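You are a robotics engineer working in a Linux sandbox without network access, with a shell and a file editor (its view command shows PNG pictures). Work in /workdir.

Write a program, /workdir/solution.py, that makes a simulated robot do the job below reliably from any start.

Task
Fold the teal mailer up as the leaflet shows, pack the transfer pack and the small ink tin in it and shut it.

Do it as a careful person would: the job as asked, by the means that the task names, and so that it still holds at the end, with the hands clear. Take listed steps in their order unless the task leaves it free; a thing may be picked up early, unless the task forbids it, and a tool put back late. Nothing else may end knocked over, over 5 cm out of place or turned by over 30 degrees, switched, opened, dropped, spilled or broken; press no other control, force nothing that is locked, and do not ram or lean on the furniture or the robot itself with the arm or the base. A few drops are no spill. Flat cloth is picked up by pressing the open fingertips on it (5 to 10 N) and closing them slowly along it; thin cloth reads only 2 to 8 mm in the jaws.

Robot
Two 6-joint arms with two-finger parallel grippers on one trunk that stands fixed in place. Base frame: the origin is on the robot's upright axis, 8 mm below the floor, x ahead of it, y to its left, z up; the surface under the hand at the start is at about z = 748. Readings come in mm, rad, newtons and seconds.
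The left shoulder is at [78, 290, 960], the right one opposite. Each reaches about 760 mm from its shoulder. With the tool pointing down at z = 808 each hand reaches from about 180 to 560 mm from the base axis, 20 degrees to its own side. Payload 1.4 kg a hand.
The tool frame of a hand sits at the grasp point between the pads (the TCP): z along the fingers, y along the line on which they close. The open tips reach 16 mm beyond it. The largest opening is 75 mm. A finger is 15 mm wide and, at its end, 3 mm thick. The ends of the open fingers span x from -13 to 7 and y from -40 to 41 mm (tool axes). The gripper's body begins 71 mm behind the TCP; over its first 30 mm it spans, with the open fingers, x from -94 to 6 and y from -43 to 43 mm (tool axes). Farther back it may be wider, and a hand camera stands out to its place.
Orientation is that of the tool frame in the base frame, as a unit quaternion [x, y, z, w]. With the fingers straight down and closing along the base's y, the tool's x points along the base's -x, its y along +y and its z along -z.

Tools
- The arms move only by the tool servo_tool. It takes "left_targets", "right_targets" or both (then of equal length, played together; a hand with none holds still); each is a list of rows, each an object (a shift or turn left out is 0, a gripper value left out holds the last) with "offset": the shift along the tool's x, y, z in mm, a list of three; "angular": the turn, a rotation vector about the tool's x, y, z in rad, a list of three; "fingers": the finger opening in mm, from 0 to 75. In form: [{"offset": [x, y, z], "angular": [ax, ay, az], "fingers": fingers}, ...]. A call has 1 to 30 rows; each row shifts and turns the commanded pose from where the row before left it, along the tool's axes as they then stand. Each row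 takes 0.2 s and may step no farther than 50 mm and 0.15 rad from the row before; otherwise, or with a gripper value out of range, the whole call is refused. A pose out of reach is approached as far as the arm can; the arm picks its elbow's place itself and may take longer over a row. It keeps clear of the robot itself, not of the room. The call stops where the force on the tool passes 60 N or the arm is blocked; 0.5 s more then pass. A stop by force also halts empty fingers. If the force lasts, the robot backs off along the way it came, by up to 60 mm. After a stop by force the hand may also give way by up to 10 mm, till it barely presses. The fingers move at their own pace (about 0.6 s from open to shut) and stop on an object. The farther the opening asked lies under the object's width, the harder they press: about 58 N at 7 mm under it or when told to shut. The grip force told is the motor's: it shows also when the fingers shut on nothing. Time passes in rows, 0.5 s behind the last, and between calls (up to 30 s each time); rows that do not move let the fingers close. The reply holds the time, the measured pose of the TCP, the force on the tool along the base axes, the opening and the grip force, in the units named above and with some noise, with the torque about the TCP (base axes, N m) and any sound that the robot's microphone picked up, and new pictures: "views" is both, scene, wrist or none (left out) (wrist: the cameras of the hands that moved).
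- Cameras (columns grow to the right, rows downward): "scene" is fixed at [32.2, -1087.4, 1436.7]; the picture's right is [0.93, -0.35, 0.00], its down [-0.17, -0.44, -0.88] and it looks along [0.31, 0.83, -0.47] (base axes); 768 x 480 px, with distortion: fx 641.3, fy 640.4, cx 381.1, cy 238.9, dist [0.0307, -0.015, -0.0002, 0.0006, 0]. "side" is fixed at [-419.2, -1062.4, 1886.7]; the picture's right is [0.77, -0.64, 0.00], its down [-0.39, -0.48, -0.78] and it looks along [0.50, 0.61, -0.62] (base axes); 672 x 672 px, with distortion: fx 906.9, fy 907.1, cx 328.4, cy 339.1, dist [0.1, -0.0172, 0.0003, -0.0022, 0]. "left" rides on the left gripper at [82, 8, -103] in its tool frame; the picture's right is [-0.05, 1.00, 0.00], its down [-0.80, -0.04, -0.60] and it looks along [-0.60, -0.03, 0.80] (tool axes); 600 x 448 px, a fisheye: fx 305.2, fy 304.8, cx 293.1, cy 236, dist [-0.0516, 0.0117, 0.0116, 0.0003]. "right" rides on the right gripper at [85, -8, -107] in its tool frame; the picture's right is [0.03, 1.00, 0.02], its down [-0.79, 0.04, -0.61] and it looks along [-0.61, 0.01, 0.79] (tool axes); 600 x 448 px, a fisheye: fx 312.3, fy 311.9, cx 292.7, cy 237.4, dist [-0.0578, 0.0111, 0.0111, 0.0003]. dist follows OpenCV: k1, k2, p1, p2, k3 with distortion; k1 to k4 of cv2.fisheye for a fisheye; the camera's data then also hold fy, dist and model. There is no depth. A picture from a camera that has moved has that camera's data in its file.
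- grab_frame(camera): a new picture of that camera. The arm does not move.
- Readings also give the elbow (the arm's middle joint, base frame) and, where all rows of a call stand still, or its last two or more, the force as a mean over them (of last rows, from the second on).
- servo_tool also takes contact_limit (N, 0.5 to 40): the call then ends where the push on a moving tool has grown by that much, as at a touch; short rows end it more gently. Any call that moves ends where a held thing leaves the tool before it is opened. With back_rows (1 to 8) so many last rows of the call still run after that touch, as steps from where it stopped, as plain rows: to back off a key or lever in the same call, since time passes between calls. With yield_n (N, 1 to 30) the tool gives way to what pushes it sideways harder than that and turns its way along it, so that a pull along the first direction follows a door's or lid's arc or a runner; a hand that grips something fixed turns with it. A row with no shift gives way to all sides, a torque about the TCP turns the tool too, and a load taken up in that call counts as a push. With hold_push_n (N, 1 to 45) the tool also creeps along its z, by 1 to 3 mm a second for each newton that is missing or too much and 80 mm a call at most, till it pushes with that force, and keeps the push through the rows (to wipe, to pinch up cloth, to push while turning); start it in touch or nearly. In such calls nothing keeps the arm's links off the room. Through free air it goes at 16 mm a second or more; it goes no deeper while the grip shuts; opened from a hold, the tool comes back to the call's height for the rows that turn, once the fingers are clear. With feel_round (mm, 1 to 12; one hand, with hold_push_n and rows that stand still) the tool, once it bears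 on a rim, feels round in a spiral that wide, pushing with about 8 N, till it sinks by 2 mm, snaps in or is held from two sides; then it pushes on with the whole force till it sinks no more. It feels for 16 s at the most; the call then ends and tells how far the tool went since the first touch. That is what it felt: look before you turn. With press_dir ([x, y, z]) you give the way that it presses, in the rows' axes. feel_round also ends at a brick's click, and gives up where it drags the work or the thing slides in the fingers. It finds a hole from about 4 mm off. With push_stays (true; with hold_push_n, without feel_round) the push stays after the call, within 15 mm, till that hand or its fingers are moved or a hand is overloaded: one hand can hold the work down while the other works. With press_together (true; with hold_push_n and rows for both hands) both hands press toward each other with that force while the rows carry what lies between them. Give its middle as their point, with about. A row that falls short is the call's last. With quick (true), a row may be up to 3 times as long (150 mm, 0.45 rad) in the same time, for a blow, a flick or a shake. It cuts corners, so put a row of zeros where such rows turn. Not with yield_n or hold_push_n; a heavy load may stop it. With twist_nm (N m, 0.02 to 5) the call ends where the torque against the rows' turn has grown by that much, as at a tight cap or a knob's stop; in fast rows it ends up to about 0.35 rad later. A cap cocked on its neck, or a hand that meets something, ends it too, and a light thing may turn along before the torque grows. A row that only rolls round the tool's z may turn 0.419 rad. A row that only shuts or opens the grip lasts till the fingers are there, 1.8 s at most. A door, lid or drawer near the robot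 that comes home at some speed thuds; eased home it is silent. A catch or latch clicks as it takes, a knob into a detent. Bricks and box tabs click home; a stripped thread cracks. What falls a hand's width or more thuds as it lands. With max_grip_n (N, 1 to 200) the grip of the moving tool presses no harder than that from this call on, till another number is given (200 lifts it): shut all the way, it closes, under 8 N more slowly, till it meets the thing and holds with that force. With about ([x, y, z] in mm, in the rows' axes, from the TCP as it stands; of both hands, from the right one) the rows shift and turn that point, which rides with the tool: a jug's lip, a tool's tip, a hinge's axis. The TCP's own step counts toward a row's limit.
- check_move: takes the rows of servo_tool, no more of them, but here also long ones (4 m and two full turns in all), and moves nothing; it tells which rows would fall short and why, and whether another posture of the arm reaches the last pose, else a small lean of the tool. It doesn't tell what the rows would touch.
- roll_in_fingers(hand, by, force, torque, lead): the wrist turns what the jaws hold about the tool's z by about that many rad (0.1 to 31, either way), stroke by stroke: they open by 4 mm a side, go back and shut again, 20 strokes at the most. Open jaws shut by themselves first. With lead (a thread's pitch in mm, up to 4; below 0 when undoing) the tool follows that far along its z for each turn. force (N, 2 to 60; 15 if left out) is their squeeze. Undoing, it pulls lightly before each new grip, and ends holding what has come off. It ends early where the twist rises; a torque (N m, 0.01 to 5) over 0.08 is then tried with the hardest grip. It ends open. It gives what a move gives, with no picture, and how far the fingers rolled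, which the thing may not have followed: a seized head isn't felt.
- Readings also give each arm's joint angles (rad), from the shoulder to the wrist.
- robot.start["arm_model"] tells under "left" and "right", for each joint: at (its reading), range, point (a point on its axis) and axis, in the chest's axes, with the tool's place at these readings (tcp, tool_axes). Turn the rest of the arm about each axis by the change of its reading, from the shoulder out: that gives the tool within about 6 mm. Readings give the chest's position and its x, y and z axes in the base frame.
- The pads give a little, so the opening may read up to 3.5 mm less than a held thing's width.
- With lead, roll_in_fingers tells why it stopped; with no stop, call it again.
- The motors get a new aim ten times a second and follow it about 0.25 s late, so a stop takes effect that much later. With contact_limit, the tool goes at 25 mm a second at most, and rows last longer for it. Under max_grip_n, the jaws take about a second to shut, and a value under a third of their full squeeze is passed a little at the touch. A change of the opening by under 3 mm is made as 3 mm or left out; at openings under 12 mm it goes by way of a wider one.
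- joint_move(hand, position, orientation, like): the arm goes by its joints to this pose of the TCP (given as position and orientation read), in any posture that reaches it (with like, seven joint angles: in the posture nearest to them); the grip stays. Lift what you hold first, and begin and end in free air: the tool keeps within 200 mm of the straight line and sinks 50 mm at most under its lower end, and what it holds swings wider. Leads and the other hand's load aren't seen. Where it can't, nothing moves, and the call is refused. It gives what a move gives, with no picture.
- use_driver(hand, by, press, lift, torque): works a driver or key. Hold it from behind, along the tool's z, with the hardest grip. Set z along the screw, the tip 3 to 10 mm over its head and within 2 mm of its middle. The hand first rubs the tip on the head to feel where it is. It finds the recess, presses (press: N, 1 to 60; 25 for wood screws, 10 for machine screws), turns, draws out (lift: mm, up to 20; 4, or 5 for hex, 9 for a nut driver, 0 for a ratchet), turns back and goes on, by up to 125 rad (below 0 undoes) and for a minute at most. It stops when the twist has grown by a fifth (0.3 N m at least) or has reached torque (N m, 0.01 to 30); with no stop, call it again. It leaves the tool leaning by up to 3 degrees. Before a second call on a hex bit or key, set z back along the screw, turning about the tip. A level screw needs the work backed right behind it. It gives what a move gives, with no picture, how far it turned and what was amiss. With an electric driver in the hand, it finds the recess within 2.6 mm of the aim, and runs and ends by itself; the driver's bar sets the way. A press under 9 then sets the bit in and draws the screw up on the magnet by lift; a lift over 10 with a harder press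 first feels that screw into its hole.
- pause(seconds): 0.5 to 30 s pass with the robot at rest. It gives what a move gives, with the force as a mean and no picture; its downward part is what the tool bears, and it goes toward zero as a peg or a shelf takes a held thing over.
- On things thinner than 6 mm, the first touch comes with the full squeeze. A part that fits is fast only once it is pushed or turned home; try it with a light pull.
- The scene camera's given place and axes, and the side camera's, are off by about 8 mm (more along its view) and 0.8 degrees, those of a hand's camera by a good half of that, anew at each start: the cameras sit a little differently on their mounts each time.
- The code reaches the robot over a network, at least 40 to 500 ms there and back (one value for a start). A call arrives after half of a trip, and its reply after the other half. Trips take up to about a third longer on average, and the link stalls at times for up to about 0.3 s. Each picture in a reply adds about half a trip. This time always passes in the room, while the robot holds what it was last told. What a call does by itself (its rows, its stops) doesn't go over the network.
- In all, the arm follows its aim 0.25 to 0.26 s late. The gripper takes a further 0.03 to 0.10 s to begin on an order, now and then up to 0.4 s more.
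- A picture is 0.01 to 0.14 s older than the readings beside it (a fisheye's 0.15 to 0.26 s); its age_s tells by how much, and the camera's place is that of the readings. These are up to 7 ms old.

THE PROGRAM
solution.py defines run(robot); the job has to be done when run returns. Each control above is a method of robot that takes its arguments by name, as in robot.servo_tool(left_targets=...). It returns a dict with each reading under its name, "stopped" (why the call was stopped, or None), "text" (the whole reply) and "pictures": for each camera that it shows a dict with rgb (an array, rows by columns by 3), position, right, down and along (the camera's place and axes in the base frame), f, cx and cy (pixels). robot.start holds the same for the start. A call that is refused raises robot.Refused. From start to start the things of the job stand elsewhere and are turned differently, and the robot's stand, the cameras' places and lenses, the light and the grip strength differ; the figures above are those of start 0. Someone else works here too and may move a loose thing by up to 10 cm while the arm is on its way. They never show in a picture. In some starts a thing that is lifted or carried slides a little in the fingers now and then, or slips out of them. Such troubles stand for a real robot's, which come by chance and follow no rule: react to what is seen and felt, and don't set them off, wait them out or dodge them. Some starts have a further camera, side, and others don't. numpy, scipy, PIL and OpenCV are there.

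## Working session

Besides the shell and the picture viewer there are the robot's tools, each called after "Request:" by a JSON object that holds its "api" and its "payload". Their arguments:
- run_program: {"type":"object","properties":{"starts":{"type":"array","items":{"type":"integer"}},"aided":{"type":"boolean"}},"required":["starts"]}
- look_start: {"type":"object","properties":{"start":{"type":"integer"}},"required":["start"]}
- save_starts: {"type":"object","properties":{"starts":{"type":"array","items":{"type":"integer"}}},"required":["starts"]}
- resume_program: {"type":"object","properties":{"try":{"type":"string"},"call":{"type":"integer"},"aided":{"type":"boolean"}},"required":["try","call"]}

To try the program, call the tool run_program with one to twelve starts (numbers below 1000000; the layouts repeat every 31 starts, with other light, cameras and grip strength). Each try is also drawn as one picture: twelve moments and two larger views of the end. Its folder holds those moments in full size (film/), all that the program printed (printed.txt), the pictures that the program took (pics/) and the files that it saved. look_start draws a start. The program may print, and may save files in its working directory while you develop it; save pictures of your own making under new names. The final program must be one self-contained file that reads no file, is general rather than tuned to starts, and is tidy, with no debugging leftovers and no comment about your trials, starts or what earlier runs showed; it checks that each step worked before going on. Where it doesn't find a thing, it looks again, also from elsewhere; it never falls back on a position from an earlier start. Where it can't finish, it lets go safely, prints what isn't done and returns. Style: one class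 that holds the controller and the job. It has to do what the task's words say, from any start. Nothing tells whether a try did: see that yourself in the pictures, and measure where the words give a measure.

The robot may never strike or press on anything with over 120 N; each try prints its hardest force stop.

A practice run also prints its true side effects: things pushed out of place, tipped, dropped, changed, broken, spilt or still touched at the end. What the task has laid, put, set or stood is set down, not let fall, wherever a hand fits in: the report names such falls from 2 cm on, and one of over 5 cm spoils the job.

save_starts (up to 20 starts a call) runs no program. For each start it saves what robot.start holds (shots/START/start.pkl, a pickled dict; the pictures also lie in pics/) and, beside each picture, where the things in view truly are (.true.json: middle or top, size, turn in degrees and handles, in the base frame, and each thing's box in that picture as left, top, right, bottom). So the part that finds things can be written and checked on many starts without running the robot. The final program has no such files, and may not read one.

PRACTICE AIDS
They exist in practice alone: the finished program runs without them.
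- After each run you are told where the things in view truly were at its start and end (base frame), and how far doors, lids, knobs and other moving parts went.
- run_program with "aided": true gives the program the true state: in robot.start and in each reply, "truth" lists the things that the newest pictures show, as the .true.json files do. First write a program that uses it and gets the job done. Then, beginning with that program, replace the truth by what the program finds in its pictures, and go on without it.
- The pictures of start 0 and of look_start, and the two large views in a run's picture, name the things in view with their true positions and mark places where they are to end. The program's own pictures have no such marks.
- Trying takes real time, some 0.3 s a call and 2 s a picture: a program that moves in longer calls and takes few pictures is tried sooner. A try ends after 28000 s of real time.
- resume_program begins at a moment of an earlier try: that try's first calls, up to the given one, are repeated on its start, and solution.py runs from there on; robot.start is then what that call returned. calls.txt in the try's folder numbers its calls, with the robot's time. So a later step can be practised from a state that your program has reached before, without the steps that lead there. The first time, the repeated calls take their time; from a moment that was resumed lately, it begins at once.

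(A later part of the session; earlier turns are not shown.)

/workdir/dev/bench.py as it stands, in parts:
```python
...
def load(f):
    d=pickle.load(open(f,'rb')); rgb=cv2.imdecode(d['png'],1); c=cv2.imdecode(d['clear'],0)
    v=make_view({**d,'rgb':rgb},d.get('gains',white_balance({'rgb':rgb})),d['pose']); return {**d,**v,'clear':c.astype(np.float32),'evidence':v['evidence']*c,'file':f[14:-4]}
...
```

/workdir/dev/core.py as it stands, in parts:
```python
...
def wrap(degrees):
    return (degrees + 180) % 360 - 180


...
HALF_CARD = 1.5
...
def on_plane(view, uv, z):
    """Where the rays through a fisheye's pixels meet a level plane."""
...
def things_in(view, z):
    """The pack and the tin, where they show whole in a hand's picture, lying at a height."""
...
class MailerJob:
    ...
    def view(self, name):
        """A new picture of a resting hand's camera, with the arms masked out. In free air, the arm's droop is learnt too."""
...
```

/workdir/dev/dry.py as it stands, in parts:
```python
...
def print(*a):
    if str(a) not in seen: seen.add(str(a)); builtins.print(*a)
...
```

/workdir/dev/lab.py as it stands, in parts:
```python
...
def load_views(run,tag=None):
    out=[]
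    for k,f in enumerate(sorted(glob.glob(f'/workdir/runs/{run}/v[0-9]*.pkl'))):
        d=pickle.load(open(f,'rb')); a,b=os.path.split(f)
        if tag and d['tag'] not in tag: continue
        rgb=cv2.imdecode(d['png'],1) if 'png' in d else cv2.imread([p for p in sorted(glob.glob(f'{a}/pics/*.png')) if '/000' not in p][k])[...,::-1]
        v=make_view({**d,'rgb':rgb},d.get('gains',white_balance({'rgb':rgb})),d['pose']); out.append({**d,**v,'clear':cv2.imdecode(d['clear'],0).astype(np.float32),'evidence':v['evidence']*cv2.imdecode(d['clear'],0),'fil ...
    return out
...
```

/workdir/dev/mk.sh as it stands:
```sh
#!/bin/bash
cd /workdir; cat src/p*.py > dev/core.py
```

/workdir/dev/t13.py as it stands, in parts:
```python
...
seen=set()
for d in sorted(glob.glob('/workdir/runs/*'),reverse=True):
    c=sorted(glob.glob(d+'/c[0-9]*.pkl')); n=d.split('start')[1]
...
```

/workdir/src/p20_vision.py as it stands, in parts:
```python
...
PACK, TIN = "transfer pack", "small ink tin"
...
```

View /workdir/runs/135_start26/film.png

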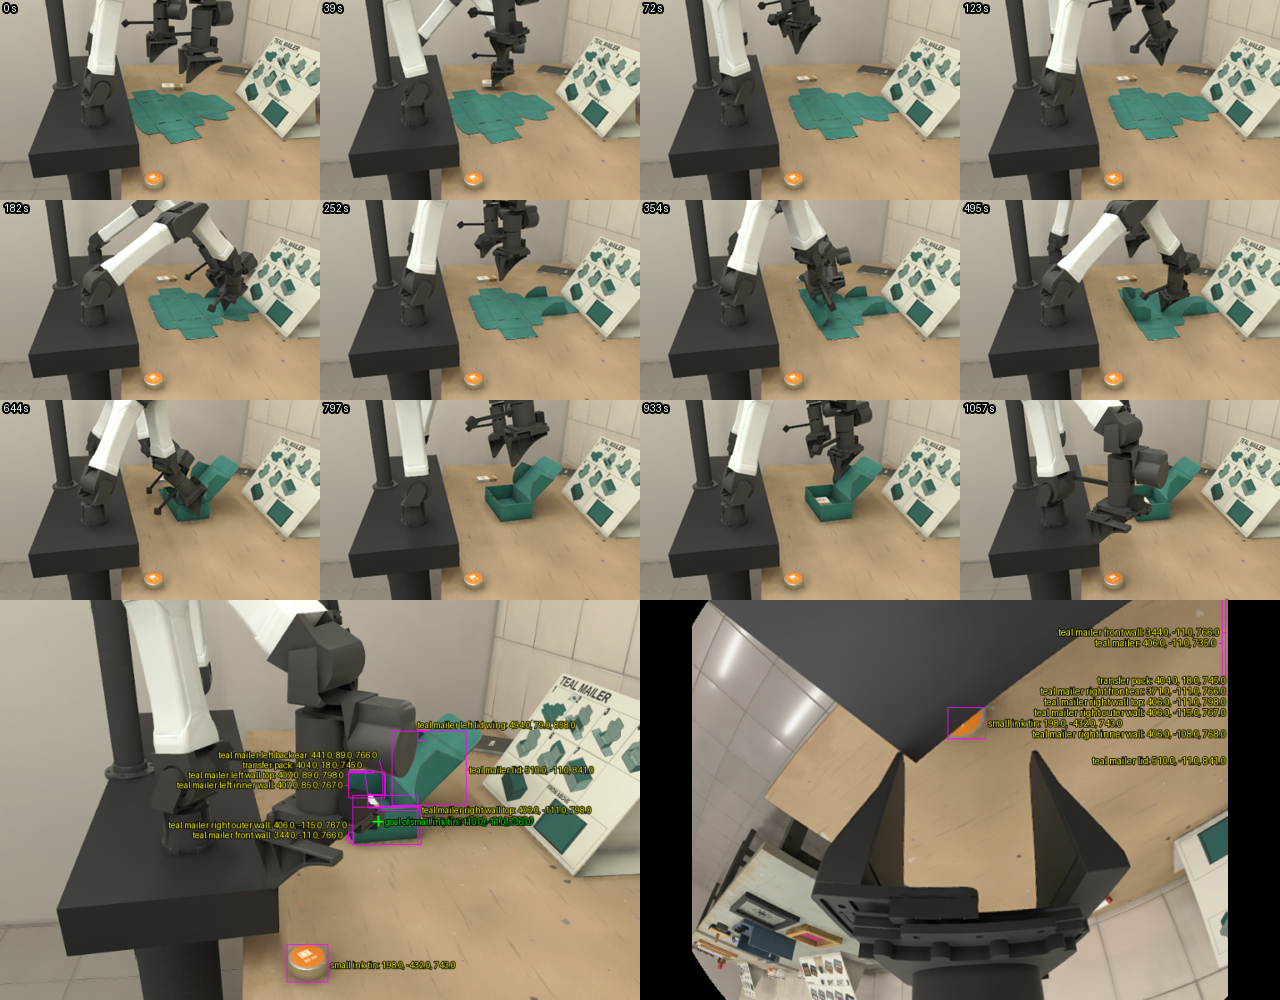

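```bash
cd /tmp; python3 - <<'E'
import sys,json; sys.path.insert(0,'/workdir/dev')
from lab import *
out=[]
for n in range(31):
    T={}
    for f in glob.glob(f'/workdir/shots/{n}/**/*.true.json',recursive=True):
        j=json.load(open(f)); j=j if isinstance(j,list) else j.get('things',j)
        T.update({t['name']:t for t in j})
    for k,y in((PACK,300),(TIN,-300)):
        if k in T:
            c=T[k].get('centre') or T[k].get('middle'); r=np.hypot(c[0]-60,c[1]-y)
            if r<262: out.append(f"{n}{k[-4:]}{np.array(c[:2],int)} r{r:.0f} a{wrap(2*(T[k].get('yaw',0)-np.degrees(np.arctan2(c[1]-y,c[0]-60))))/2:.0f}")
        else: out.append(f'{n}{k[-4:]}?')
print(*out,sep='; ')
last=None
for f in sorted(glob.glob('/workdir/runs/135_start23/c[0-9][0-9][0-9].pkl')):
    t=pickle.load(open(f,'rb'))['things'].get(TIN); c=t and t.centre[:2].round(-1).tolist()
    if c!=last: print(f[-8:],c,end='; '); last=c
E
sed -n '/^def recognise/,/^def chart_table/p' /workdir/src/p20_vision.py; cat /workdir/dev/t19.py
```

```text
0 tin[ 297 -306] r237 a-25; 1 tin[ 298 -359] r245 a52; 5 tin[ 290 -232] r240 a31; 6pack[304 322] r245 a-17; 13pack[305 381] r258 a82; 24pack[315 322] r256 a69; 25 tin[ 235 -468] r243 a-67; 26 tin[ 198 -432] r191 a70
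c119.pkl [230.0, -210.0]; c529.pkl [220.0, -210.0]; c553.pkl [230.0, -210.0]; c577.pkl [220.0, -210.0]; c600.pkl [230.0, -200.0]; def recognise(outline, z):
    """The things, with their names, that an outline on the table may be."""
    centre, sides, yaw = cv2.minAreaRect(outline)
    thing = Thing(np.r_[centre, z], yaw + 90 * (sides[1] > sides[0]), max(sides), min(sides))
    shape = thing.length, thing.width, thing.length / thing.width, cv2.contourArea(outline) / np.prod(sides)
    return [(name, thing) for name, limits in THING_SHAPES.items() if all(low <= x < high for x, (low, high) in zip(shape, limits))]


def things_in(view, z):
    """The pack and the tin, where they show whole in a hand's picture, lying at a height."""
    odd = (np.linalg.norm(off_table_colour(view, z), axis=2) > 1.05) & (view["teal"] < 0.17)
    odd = cv2.morphologyEx(odd.astype(np.uint8), cv2.MORPH_OPEN, disc(3))
    contours = cv2.findContours(cv2.morphologyEx(odd, cv2.MORPH_CLOSE, disc(5)), cv2.RETR_LIST, cv2.CHAIN_APPROX_NONE)[0]
    for contour in contours:
        if cv2.contourArea(on_plane(view, contour[:, 0], z)[:, :2].astype(np.float32)) < 14000:
            cv2.drawContours(odd, [contour], 0, 1, -1)
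    count, labels, stats, _ = cv2.connectedComponentsWithStats(cv2.morphologyEx(odd, cv2.MORPH_OPEN, disc(9)))
    found = {}
    for label in np.flatnonzero((stats[:, 4] > 250) & (stats[:, 4] < 45000)):
        uv = cv2.findContours((labels == label).astype(np.uint8), cv2.RETR_EXTERNAL, cv2.CHAIN_APPROX_NONE)[0][0][:, 0]
        foot, top = (cv2.convexHull(on_plane(view, uv, z + h)[:, :2].astype(np.float32)) for h in (2, THING_HEIGHT))
        area, both = cv2.intersectConvexConvex(foot, top)
        if area > 600 and sample(view["clear"], uv).mean() > 0.9:
            for name, thing in recognise(both, z) or recognise(top, z):    # its sides may not stand out from the table
                found.setdefault(name, []).append(thing)
    return found


def draw_blank(floors):
    """The cells of the table's grid that the flat blank covers at any of some places."""
    grid = table_grid(0, CELL)
    cells = np.zeros(grid.shape[:2], np.uint8)
    for floor in floors:
        for _, _, _, outline in PANELS.values():
            corners = (outline @ floor[:2, :2].T + floor[:2, 3] - grid[0, 0, :2]) / CELL
            cv2.fillConvexPoly(cells, np.round(corners[:, ::-1] * 16).astype(np.int32), 1, shift=4)
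    return cells > 0


def distance_from(cells):
    """Each cell's distance from a region of the grid; below zero inside it."""
    outside, inside = (cv2.distanceTransform(c.astype(np.uint8), cv2.DIST_L2, cv2.DIST_MASK_PRECISE) for c in (~cells, cells))
    return np.float32(CELL) * np.where(cells, 0.5 - inside, outside - 0.5)


def look_up(chart, points):
    return map_coordinates(chart, np.moveaxis((np.asarray(points)[..., :2] - GRID_CORNER) / CELL, -1, 0), order=1, mode="nearest")


def behind_edge(grid, votes):
    """How far each cell lies behind the table's near edge: the straight line that best parts the votes for and against."""
    near, lines = (np.abs(grid[..., 1]) < 600) & (np.abs(grid[..., 0] - 350) < 250), []
    for turn in range(-40, 41):
        depth = grid @ heading(turn)
        order = np.argsort(depth[near])
        before = np.cumsum(votes[near][order])
        lines.append((before.min(), depth - depth[near][order][before.argmin()]))
    return min(lines, key=lambda line: line[0])[1]


def chart_table(views, floor, things):
import sys; sys.path.insert(0,'/workdir/dev')
from lab import *
run=sys.argv[1]; calls=[int(x) for x in sys.argv[2].split(',')]
V=[v for v in load_views(run) if int(v['file'].split()[1].split('_')[0]) in calls]
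ims=[]
for v in V:
    z=(v['floor'] if v['floor'] is not None else V[-1]['floor'])[2,3]-HALF_CARD
    f=things_in(v,z); print(v['file'],v['tag'],{k:[(t.centre[:2].round(),round(t.length),round(t.width)) for t in x] for k,x in f.items()})
    im=np.clip(v['rgb'][...,::-1],0,255).astype(np.uint8).copy()
    o=np.linalg.norm(off_table_colour(v,z),axis=2)
    m=np.clip(o*100,0,255).astype(np.uint8); m=np.dstack([m,m,np.where(o>1.05,255,m).astype(np.uint8)])
    cv2.putText(im,v['file'],(5,20),0,.5,(0,0,255),1)
    ims+=[cv2.resize(x,(480,358)) for x in(im,m)]
montage(ims,4)
```

```bash
cd /tmp; python3 - <<'E'
import sys,json; sys.path.insert(0,'/workdir/dev')
from lab import *
V=[v for v in load_views('135_start23')]
z=V[-1]['floor'][2,3]-HALF_CARD; bad=[]
for v in V:
    f=things_in(v,z).get(TIN)
    if f:
        print(v['file'].split()[1],[t.centre[:2].astype(int).tolist() for t in f],end='; ')
        if any(abs(t.centre[1]+210)<40 for t in f): bad.append(v['file'].split()[1][:3])
os.system(f"python3 /workdir/dev/t19.py 135_start23 {bad[0]},{bad[-1]}")
E
```

```text
135_start23 051_left find_blank {'transfer pack': [(array([492., 349.]), 101, 54)], 'small ink tin': [(array([ 227., -207.]), 53, 49)]}
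135_start23 615_left search {'transfer pack': [(array([411.,  24.]), 94, 60)], 'small ink tin': [(array([ 230., -202.]), 63, 53)]}
010_right [[306, -462]]; 014_right [[323, -433]]; 018_right [[340, -464]]; 051_left [[228, -211]]; 064_left [[231, -211]]; 492_left [[226, -212]]; 504_left [[228, -205]]; 516_left [[224, -212]]; 540_left [[227, -209]]; 552_left [[227, -203]]; 564_left [[224, -209]]; 576_left [[228, -202]]; 588_left [[225, -204]]; 599_left [[229, -202]]; 615_left [[229, -201]]; 
```

View /workdir/v/a.png

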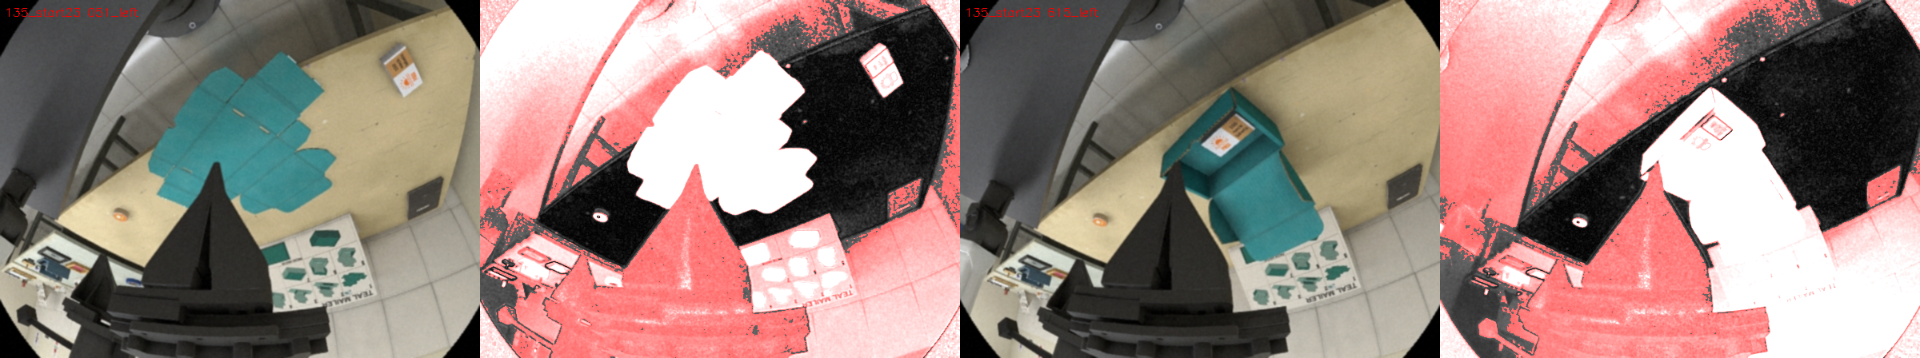

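```bash
cd /tmp; cat > /workdir/dev/t23.py <<'E'
import sys,json,inspect; sys.path.insert(0,'/workdir/dev')
from lab import *
import core,multiprocessing as mp
src=inspect.getsource(core.things_in).replace("append(thing)","append((thing,view['rgb'][labels==label]))"); exec(src,core.__dict__)
def one(d):
    V=load_views(d[14:]); z=V[-1]['floor'][2,3]-HALF_CARD; out={}
    for v in V:
        if v['tag'] not in('survey','find_blank','search','peer') and int(v['file'].split()[1][:3])%3: continue
        for k,L in core.things_in(v,z).items():
            for t,c in L:
                if k not in v['truth']: continue
                w=(c[:,0]-c[:,2])/(c.sum(1)+20); ok=np.linalg.norm(t.centre[:2]-v['truth'][k]['centre'][:2])<70
                out.setdefault((k[-3:],bool(ok)),[]).append(np.percentile(w,95))
    return d[14:].split('start')[1]+' '+' '.join(f"{k}{'' if ok else '!'}{min(x)*100:.0f}-{max(x)*100:.0f}"+('' if ok else f'({len(x)})') for (k,ok),x in sorted(out.items()))
D={d.split('start')[1]:d for d in sorted(glob.glob('/workdir/runs/*')) if len(glob.glob(d+'/v0*.pkl'))>25}
print(*mp.Pool(2).map(one,D.values()),sep='; ')
E
python3 /workdir/dev/t23.py; python3 - <<'E'
import sys,json; sys.path.insert(0,'/workdir/dev')
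from lab import *
V=load_views('135_start26',('peer',)); v=V[-1]
print([on_plane(v,np.array([[250,181.]]),z) for z in(820,835)])
E
```

```text
5 ack20-22 tin39-51; 12 ack17-23 tin38-38; 20 ack13-25 tin45-49; 8 ack26-28 tin36-47; 1 ack21-25 tin34-43; 2 ack17-25 tin33-41; 9 ack21-31 tin42-49; 27 ack19-28 tin46-50; 15 ack15-24 tin40-42; 11 ack!10-10(1) ack22-27 tin15-47; 33 ack22-26 tin33-46; 3 ack2-28 tin2-48; 6 ack18-22 tin28-44; 7 ack3-25 tin42-44; 10 ack!3-18(2) ack2-24 tin29-48; 13 ack2-25 tin47-52; 14 ack!4-4(1) ack21-27 tin3-49; 16 ack!5-5(1) ack3-26 tin39-43; 17 ack23-28 tin33-43; 18 ack5-30 tin32-42; 22 ack3-28 tin46-49; 23 ack!20-20(1) ack17-26 tin!4-4(11) tin37-41; 24 ack!21-21(1) ack4-28 tin4-44; 26 ack22-28 tin36-36; 28 ack17-26 tin27-42
[array([[ 177.2, -459.1,  820. ]]), array([[ 170.8, -449.3,  835. ]])]
```

```bash
cd /workdir; ls; wc -l src/*.py; cat src/p5_placing.py
```

```text
L
S
dev
pics
runs
shots
solution.py
src
start0
v
   270 src/p1_geometry.py
   323 src/p20_vision.py
   110 src/p21_tracking.py
    85 src/p22_strokes.py
   242 src/p3_motion.py
   147 src/p4_seeing.py
   242 src/p5_placing.py
   410 src/p6_folding.py
   142 src/p7_job.py
  1971 total

    # ---------------------------------------------------------- the pack and the tin

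    def table(self):
        return self.floor[2, 3] - HALF_CARD

    def reaches(self, hand, *stances):
        farther = shift(*(-5 * heading(self.homeward(hand, stances[0].pose[:3, 3])[0])))
        return all(self.solve(hand, farther @ stance.pose, self.easy_posture(hand, stance))[1] < 1 for stance in stances)

    def spot(self, views):
        """Notes where the pack and the tin lie, by the pictures that agree and see them from nearest."""
        def possible(name, point):
            in_box = np.all(np.abs(apply(inv(self.floor), point)[:2]) < (115, 75))
            in_pack = name == TIN and PACK in self.things and np.linalg.norm(self.things[PACK].centre - point) < 45
            return not in_box and not in_pack and min(self.homeward(hand, point)[1] for hand in HANDS) < 720

        found = [(things_in(view, self.table()), view["pose"][:3, 3]) for view in views]
        for name in (PACK, TIN):
            seen = [(thing, np.linalg.norm(thing.centre - eye) ** -3) for things, eye in found for thing in things.get(name, ())
                    if possible(name, thing.centre)]
            if seen and name not in self.packed:
                self.things[name] = max(seen, key=lambda a: a[1] + sum(w for t, w in seen if np.linalg.norm(t.centre - a[0].centre) < 30))[0]

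    def grasp(self, hand, name, upright):
        """Open fingers on the table, astride a thing, as upright as the arm's reach allows; None if it is out of reach."""
        thing = self.things[name]
        home = self.homeward(hand, thing.centre)[0]
        best = home + 0.2 * wrap(yaw_of(self.goal[hand].pose) - home)
        sides = sorted((thing.yaw, thing.yaw + 180), key=lambda side: abs(wrap(side - best))) if name == PACK else [home]
        for lean in (0, 9, 18) if upright else (0, 9, 18, -10, 26, 34):
            for side in sides:
                stance = Stance(pose(aim(side, lean, side), thing.centre), 75, -UP)
                if self.reaches(hand, stance, raised(stance, 40)):
                    return stance

    def rake(self, hand, name):
        """Draws a thing a little nearer with both fingertips behind it or, if they don't reach so far, on top of it."""
        def at(beyond, down=0, pull=0):
            point = thing.centre - beyond * heading(home) + height * UP
            return Stance(pose(aim(home, lean, home), point), opening, pull * heading(home) - down * UP)

        thing = self.things[name]
        home, reach = self.homeward(hand, thing.centre)
        depth = np.linalg.norm(heading(thing.yaw - home)[:2] * (thing.length, thing.width)) / 2
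        if reach + depth < 625:
            start, end, height, lean, opening, down = min(depth + 20, 637 - reach), depth - 50, 0, 36, 34, 2
        else:
            start, height, lean, opening, down = min(0, 672 - reach), THING_HEIGHT, 45, 20, 7
            end = start - 55
        pull = 1.2 + 0.4 * down
        self.travel(hand, raised(at(start), 45))
        self.go(hand, at(start), at(start, down), at(start - 10, down, pull), at(end, down, pull), at(end + 4), raised(at(end + 10), 50), step=12)
        self.things[name] = thing._replace(centre=thing.centre + 50 * heading(home))

    def peer(self, hand, name, stance, distance, above):
        """Looks at a thing from short of a stance, so that it shows some degrees above the fingertips. Tells if it is still there."""
        x, _, z = self.mount[hand][:3, 3]
        aside = (distance - THING_HEIGHT - z) * np.tan(np.arctan2(x, -z) - above * DEG) - x
        self.travel(hand, Stance(stance.pose @ shift(aside, 0, -distance), 75, np.zeros(3)))
        self.settle()
        expected = self.things.pop(name).centre
        self.spot([self.view(hand)])
        return name in self.things and np.linalg.norm(self.things[name].centre - expected) < 30

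    def close_in(self, name, upright):
        """Brings a hand over a thing, looking from afar and then from near by. Returns the hand and its stance for the grasp."""
        for above in (0, -6, 6) * 3:
            hand, centre = self.nearer_hand(name), self.things[name].centre
            home = self.homeward(hand, centre)[0]
            stance = self.grasp(hand, name, upright)
            if not self.peer(hand, name, stance or Stance(pose(aim(home, 36, home), centre), 75, -UP), 125, above + (9 if stance else 14)):
                continue
            if not (stance := self.grasp(hand, name, upright)):
                self.rake(hand, name)
                continue
            thing = self.things[name]
            seen = self.peer(hand, name, stance, 55, 2)
            self.things.setdefault(name, thing)    # from near by it may not show whole; a second look from afar then has to do
            if (seen or above) and (stance := self.grasp(hand, name, upright)):
                return hand, stance
        raise RuntimeError(f"the {name} wasn't found under the hand")

    def pick(self, name, upright=False):
        """Takes a thing off the table. Returns the hand, its pose in the thing's frame, and the thing."""
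        hand, stance = self.close_in(name, upright)
        thing = self.things.pop(name)
        self.go(hand, raised(stance, 30))
        self.go(hand, pushing(stance, 0), pushing(stance, 2.5), pushing(stance, 2.5), step=10)
        height = (self.tip(hand) - stance.pose)[2, 3]
        if height > 11:
            raise RuntimeError(f"a finger came down on the {name}")
        stance = raised(stance, height + 3)
        self.go(hand, stance, stance)
        self.shut_on(hand, THING_GRIP)
        side = yaw_of(stance.pose)
        held = inv(flat_pose(*thing.centre, side)) @ self.tip(hand)
        held[1, 3], held[2, 3] = 0, held[2, 3] - height
        self.source = hand, self.goal[hand]
        self.go(hand, raised(self.goal[hand], 22), step=15, sliding=0)
        self.check_held(hand)
        return hand, held, thing

    def shut_on(self, hand, force):
        state = self.aimed[hand], self.lag[hand], self.command[hand], self.goal[hand]._replace(opening=0)
        self.play({hand: [({"fingers": 0}, state)] + [({}, state)] * 3}, {"max_grip_n": force})

    def check_held(self, hand):
        if not 40 < self.width(hand) < 68:
            raise RuntimeError(f"the {hand} hand doesn't hold what it should")

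    def put_back(self):
        """Returns a thing that is still in the fingers to where it was taken from."""
        (hand, stance), self.source = self.source, None
        self.check_held(hand)
        height = (self.goal[hand].pose - stance.pose)[2, 3]
        clear = 80 if np.linalg.norm((self.goal[hand].pose - self.floor)[:2, 3]) < 170 else 20
        self.go(hand, raised(self.goal[hand], max(0, clear - height))._replace(opening=0), raised(stance, clear), step=22, slack=60)
        self.set_down(hand, raised(stance, -3))

    def set_down(self, hand, *stances):
        """Lowers what a hand holds till it bears on what is under it, and lets go."""
        last = stances[-1]._replace(push=-2 * UP)
        self.go(hand, *stances, last, last, step=12, sliding=0)
        free = Stance(pose(last.pose[:3, :3], (*last.pose[:2, 3], self.tip(hand)[2, 3] + 1)), self.width(hand) + 9, np.zeros(3))
        self.goal[hand], self.source = last._replace(opening=self.width(hand)), None
        self.go(hand, free, free, free, raised(free, 25), raised(free, 85), step=20, max_grip_n=200)

    def in_way(self, clear):
        return [name for name, thing in self.things.items() if look_up(clear, [thing.centre])[0] < thing.length / 2]

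    def set_aside(self, name, clear):
        """Moves a thing to the nearest spot of the table that a chart gives as clear."""
        hand, thing, grid = self.nearer_hand(name), self.things[name], table_grid(self.table(), CELL)
        reach = np.linalg.norm((grid - self.chain[hand]["point"][0])[..., :2], axis=2)
        spare = np.min([clear - 12, self.ground - 15, self.room - 20], 0) - thing.length / 2
        cost = np.linalg.norm(grid - thing.centre, axis=2) + 4 * np.maximum(np.abs(reach - 340) - 100, 0) - 20 * np.minimum(spare, 0)
        spot = grid.reshape(-1, 3)[(cost + 1e4 * (grid[..., 0] < 250)).argmin()]
        hand, held, thing = self.pick(name)
        side = self.homeward(hand, spot)[0]
        down = Stance(flat_pose(*spot, side) @ held, 0, np.zeros(3))
        self.go(hand, raised(down, 20), step=22, slack=40, sliding=0)
        self.set_down(hand, down)
        self.things[name] = thing._replace(centre=spot, yaw=side)

    def nearer_hand(self, name):
        if name not in self.things:
            self.search(name)
        return min(HANDS, key=lambda hand: self.homeward(hand, self.things[name].centre)[1])

    def put_in(self, name, x, aside):
        """Sets a thing down in the open box at a place along its width, coming down a little aside of that."""
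        def at(x, y, z):
            frame = self.floor @ flat_pose(x, y, z + HALF_CARD, 90 - 90 * SIDE[hand])
            return Stance(frame @ held, 0, np.zeros(3))

        if self.homeward(self.nearer_hand(name), self.things[name].centre)[1] > 490:
            self.set_aside(name, distance_from(draw_blank([self.floor])))
        self.park(OTHER[self.nearer_hand(name)])
        hand, held, _ = self.pick(name, upright=True)
        self.go(hand, at(215 * SIDE[hand], -25, 28), at(185 * SIDE[hand], -25, 78), at(x + aside, -15, 78), step=25, slack=60, sliding=0)
        self.check_held(hand)
        self.set_down(hand, at(x + aside, 1, 70), at(x + aside, 1, 8), at(x, 1, 4), at(x, 1, 0))

    # ---------------------------------------------------------- placing the mailer

    def work_place(self):
        """The place nearest to the handiest one where the blank has room and its floor lies on the table."""
        def cost(place):
            crowded = max(0, 10 - look_up(self.room, apply(place, RIM)).min())
            over = max(0, 4 - look_up(self.ground, apply(place, np.c_[PANELS["floor"][3], np.zeros(4)])).min())
            return np.linalg.norm(place[:2, 3] - (WORK_X, 0)) + 3 * abs(yaw_of(place) + 90) + 3 * crowded + 1.2 * over

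        return min((flat_pose(WORK_X + x, y, self.floor[2, 3], yaw) for x in range(-4, 13, 4) for y in range(-30, 31, 15)
                    for yaw in (-96, -93, -90, -87, -84)), key=cost)

    def astray(self):
        """How far the mailer is from its work place. Ahead and back count most, as the arms' reach is tight there."""
        x, y = (self.floor - self.target)[:2, 3]
        return max(abs(x), 1.3 * (WORK_X - self.floor[0, 3]), 0.7 * abs(y), 2.7 * abs(wrap(yaw_of(self.floor) - yaw_of(self.target))))

    def slide(self, cage, places):
        """Slides the blank through some places with the fingertips in two of its seats, learning from their lag how hard to push."""
        def at(hand, place, out=0, push=(0, 0, 0)):
            point = apply(place, SEATS[seats[hand], :3] + out * WAYS_OUT[seats[hand]]) + height[hand] * UP
            home, reach = self.homeward(hand, point)
            return Stance(pose(aim(home, sliding_lean(reach), home), point), 0, np.array(push))

        def way(hand):
            return np.array([apply(place, SEATS[seats[hand], :3]) for place in places])

        def onward(hand):
            return unit(np.gradient(way(hand), axis=0))

        def along(hand):
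            pushes = drag[hand] * onward(hand) + 1.8 * unit(way(OTHER[hand]) - way(hand)) - 3 * UP
            return [at(hand, place, 0, push) for place, push in zip(places, pushes)]

        seats, height, drag = dict(zip(HANDS, CAGES[cage])), dict.fromkeys(HANDS, 0), dict.fromkeys(HANDS, 3.0)
        self.move({hand: [raised(at(hand, places[0], 16), 65)] for hand in HANDS}, slack=40)
        self.settle()
        for hand in HANDS:
            self.sight(hand)
        if apart(self.floor, places[0]) > 25:
            return
        first, last, places = self.floor, places[-1], [self.floor, *places[1:]]
        self.move({hand: [raised(at(hand, first, 15), 18)] for hand in HANDS})
        self.move({hand: [at(hand, first, 15, -force * UP) for force in (0, 7, 7)] for hand in HANDS}, 14)
        height = {hand: (self.tip(hand) - self.goal[hand].pose)[2, 3] for hand in HANDS}
        self.move({hand: [at(hand, first, 15, -3 * UP), at(hand, first, 0, -3 * UP - 5 * first[:3, :3] @ WAYS_OUT[seat])]
                   for hand, seat in seats.items()}, 6)
        for stage in np.array_split(np.arange(len(places)), 1 + len(places) // 4):
            self.move({hand: [along(hand)[k] for k in stage] for hand in HANDS}, 14)
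            for hand in HANDS:
                lag = (self.goal[hand].pose - self.tip(hand))[:3, 3]
                height[hand] -= np.clip(lag[2], -0.7, 3)
                drag[hand] = np.clip(drag[hand] + 0.12 * lag @ onward(hand)[stage[-1]], 0.5, 8)
        self.move({hand: [along(hand)[-1]] * 3 + [at(hand, last), raised(at(hand, last, 5), 25)] for hand in HANDS}, 14, slack=20)
        self.floor = last

    def place_blank(self):
        """Turns the blank's front to the robot, with the pack and the tin out of its way."""
        shoulders, doubts = [self.chain[hand]["point"][0] for hand in HANDS], 1.5 * (SEATS[CAGES, 4].min(1) < 20)
        for count in range(14):
            strokes = [] if self.astray() < 9 + count else plan_strokes(self.floor, self.target, shoulders, self.ground, self.room, doubts)
            swept = draw_blank([self.floor] + [place for _, places in strokes for place in places])
            clear = np.minimum(distance_from(swept) - 25, distance_from(draw_blank([self.target])) - 50)
            in_way, before = self.in_way(clear), self.floor
            if not in_way and not strokes:
                break
            try:
                if in_way:
                    self.set_aside(in_way[0], clear)
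                else:
                    self.slide(*strokes[0])
            except self.failures as trouble:
                self.recover(trouble)
            self.find_blank()
            if not in_way and apart(self.floor, before) < apart(self.floor, strokes[0][1][-1]) / 2:
                doubts[strokes[0][0]] += 1
        if self.astray() > 35:
            raise RuntimeError("the blank couldn't be brought within reach of both hands")
```

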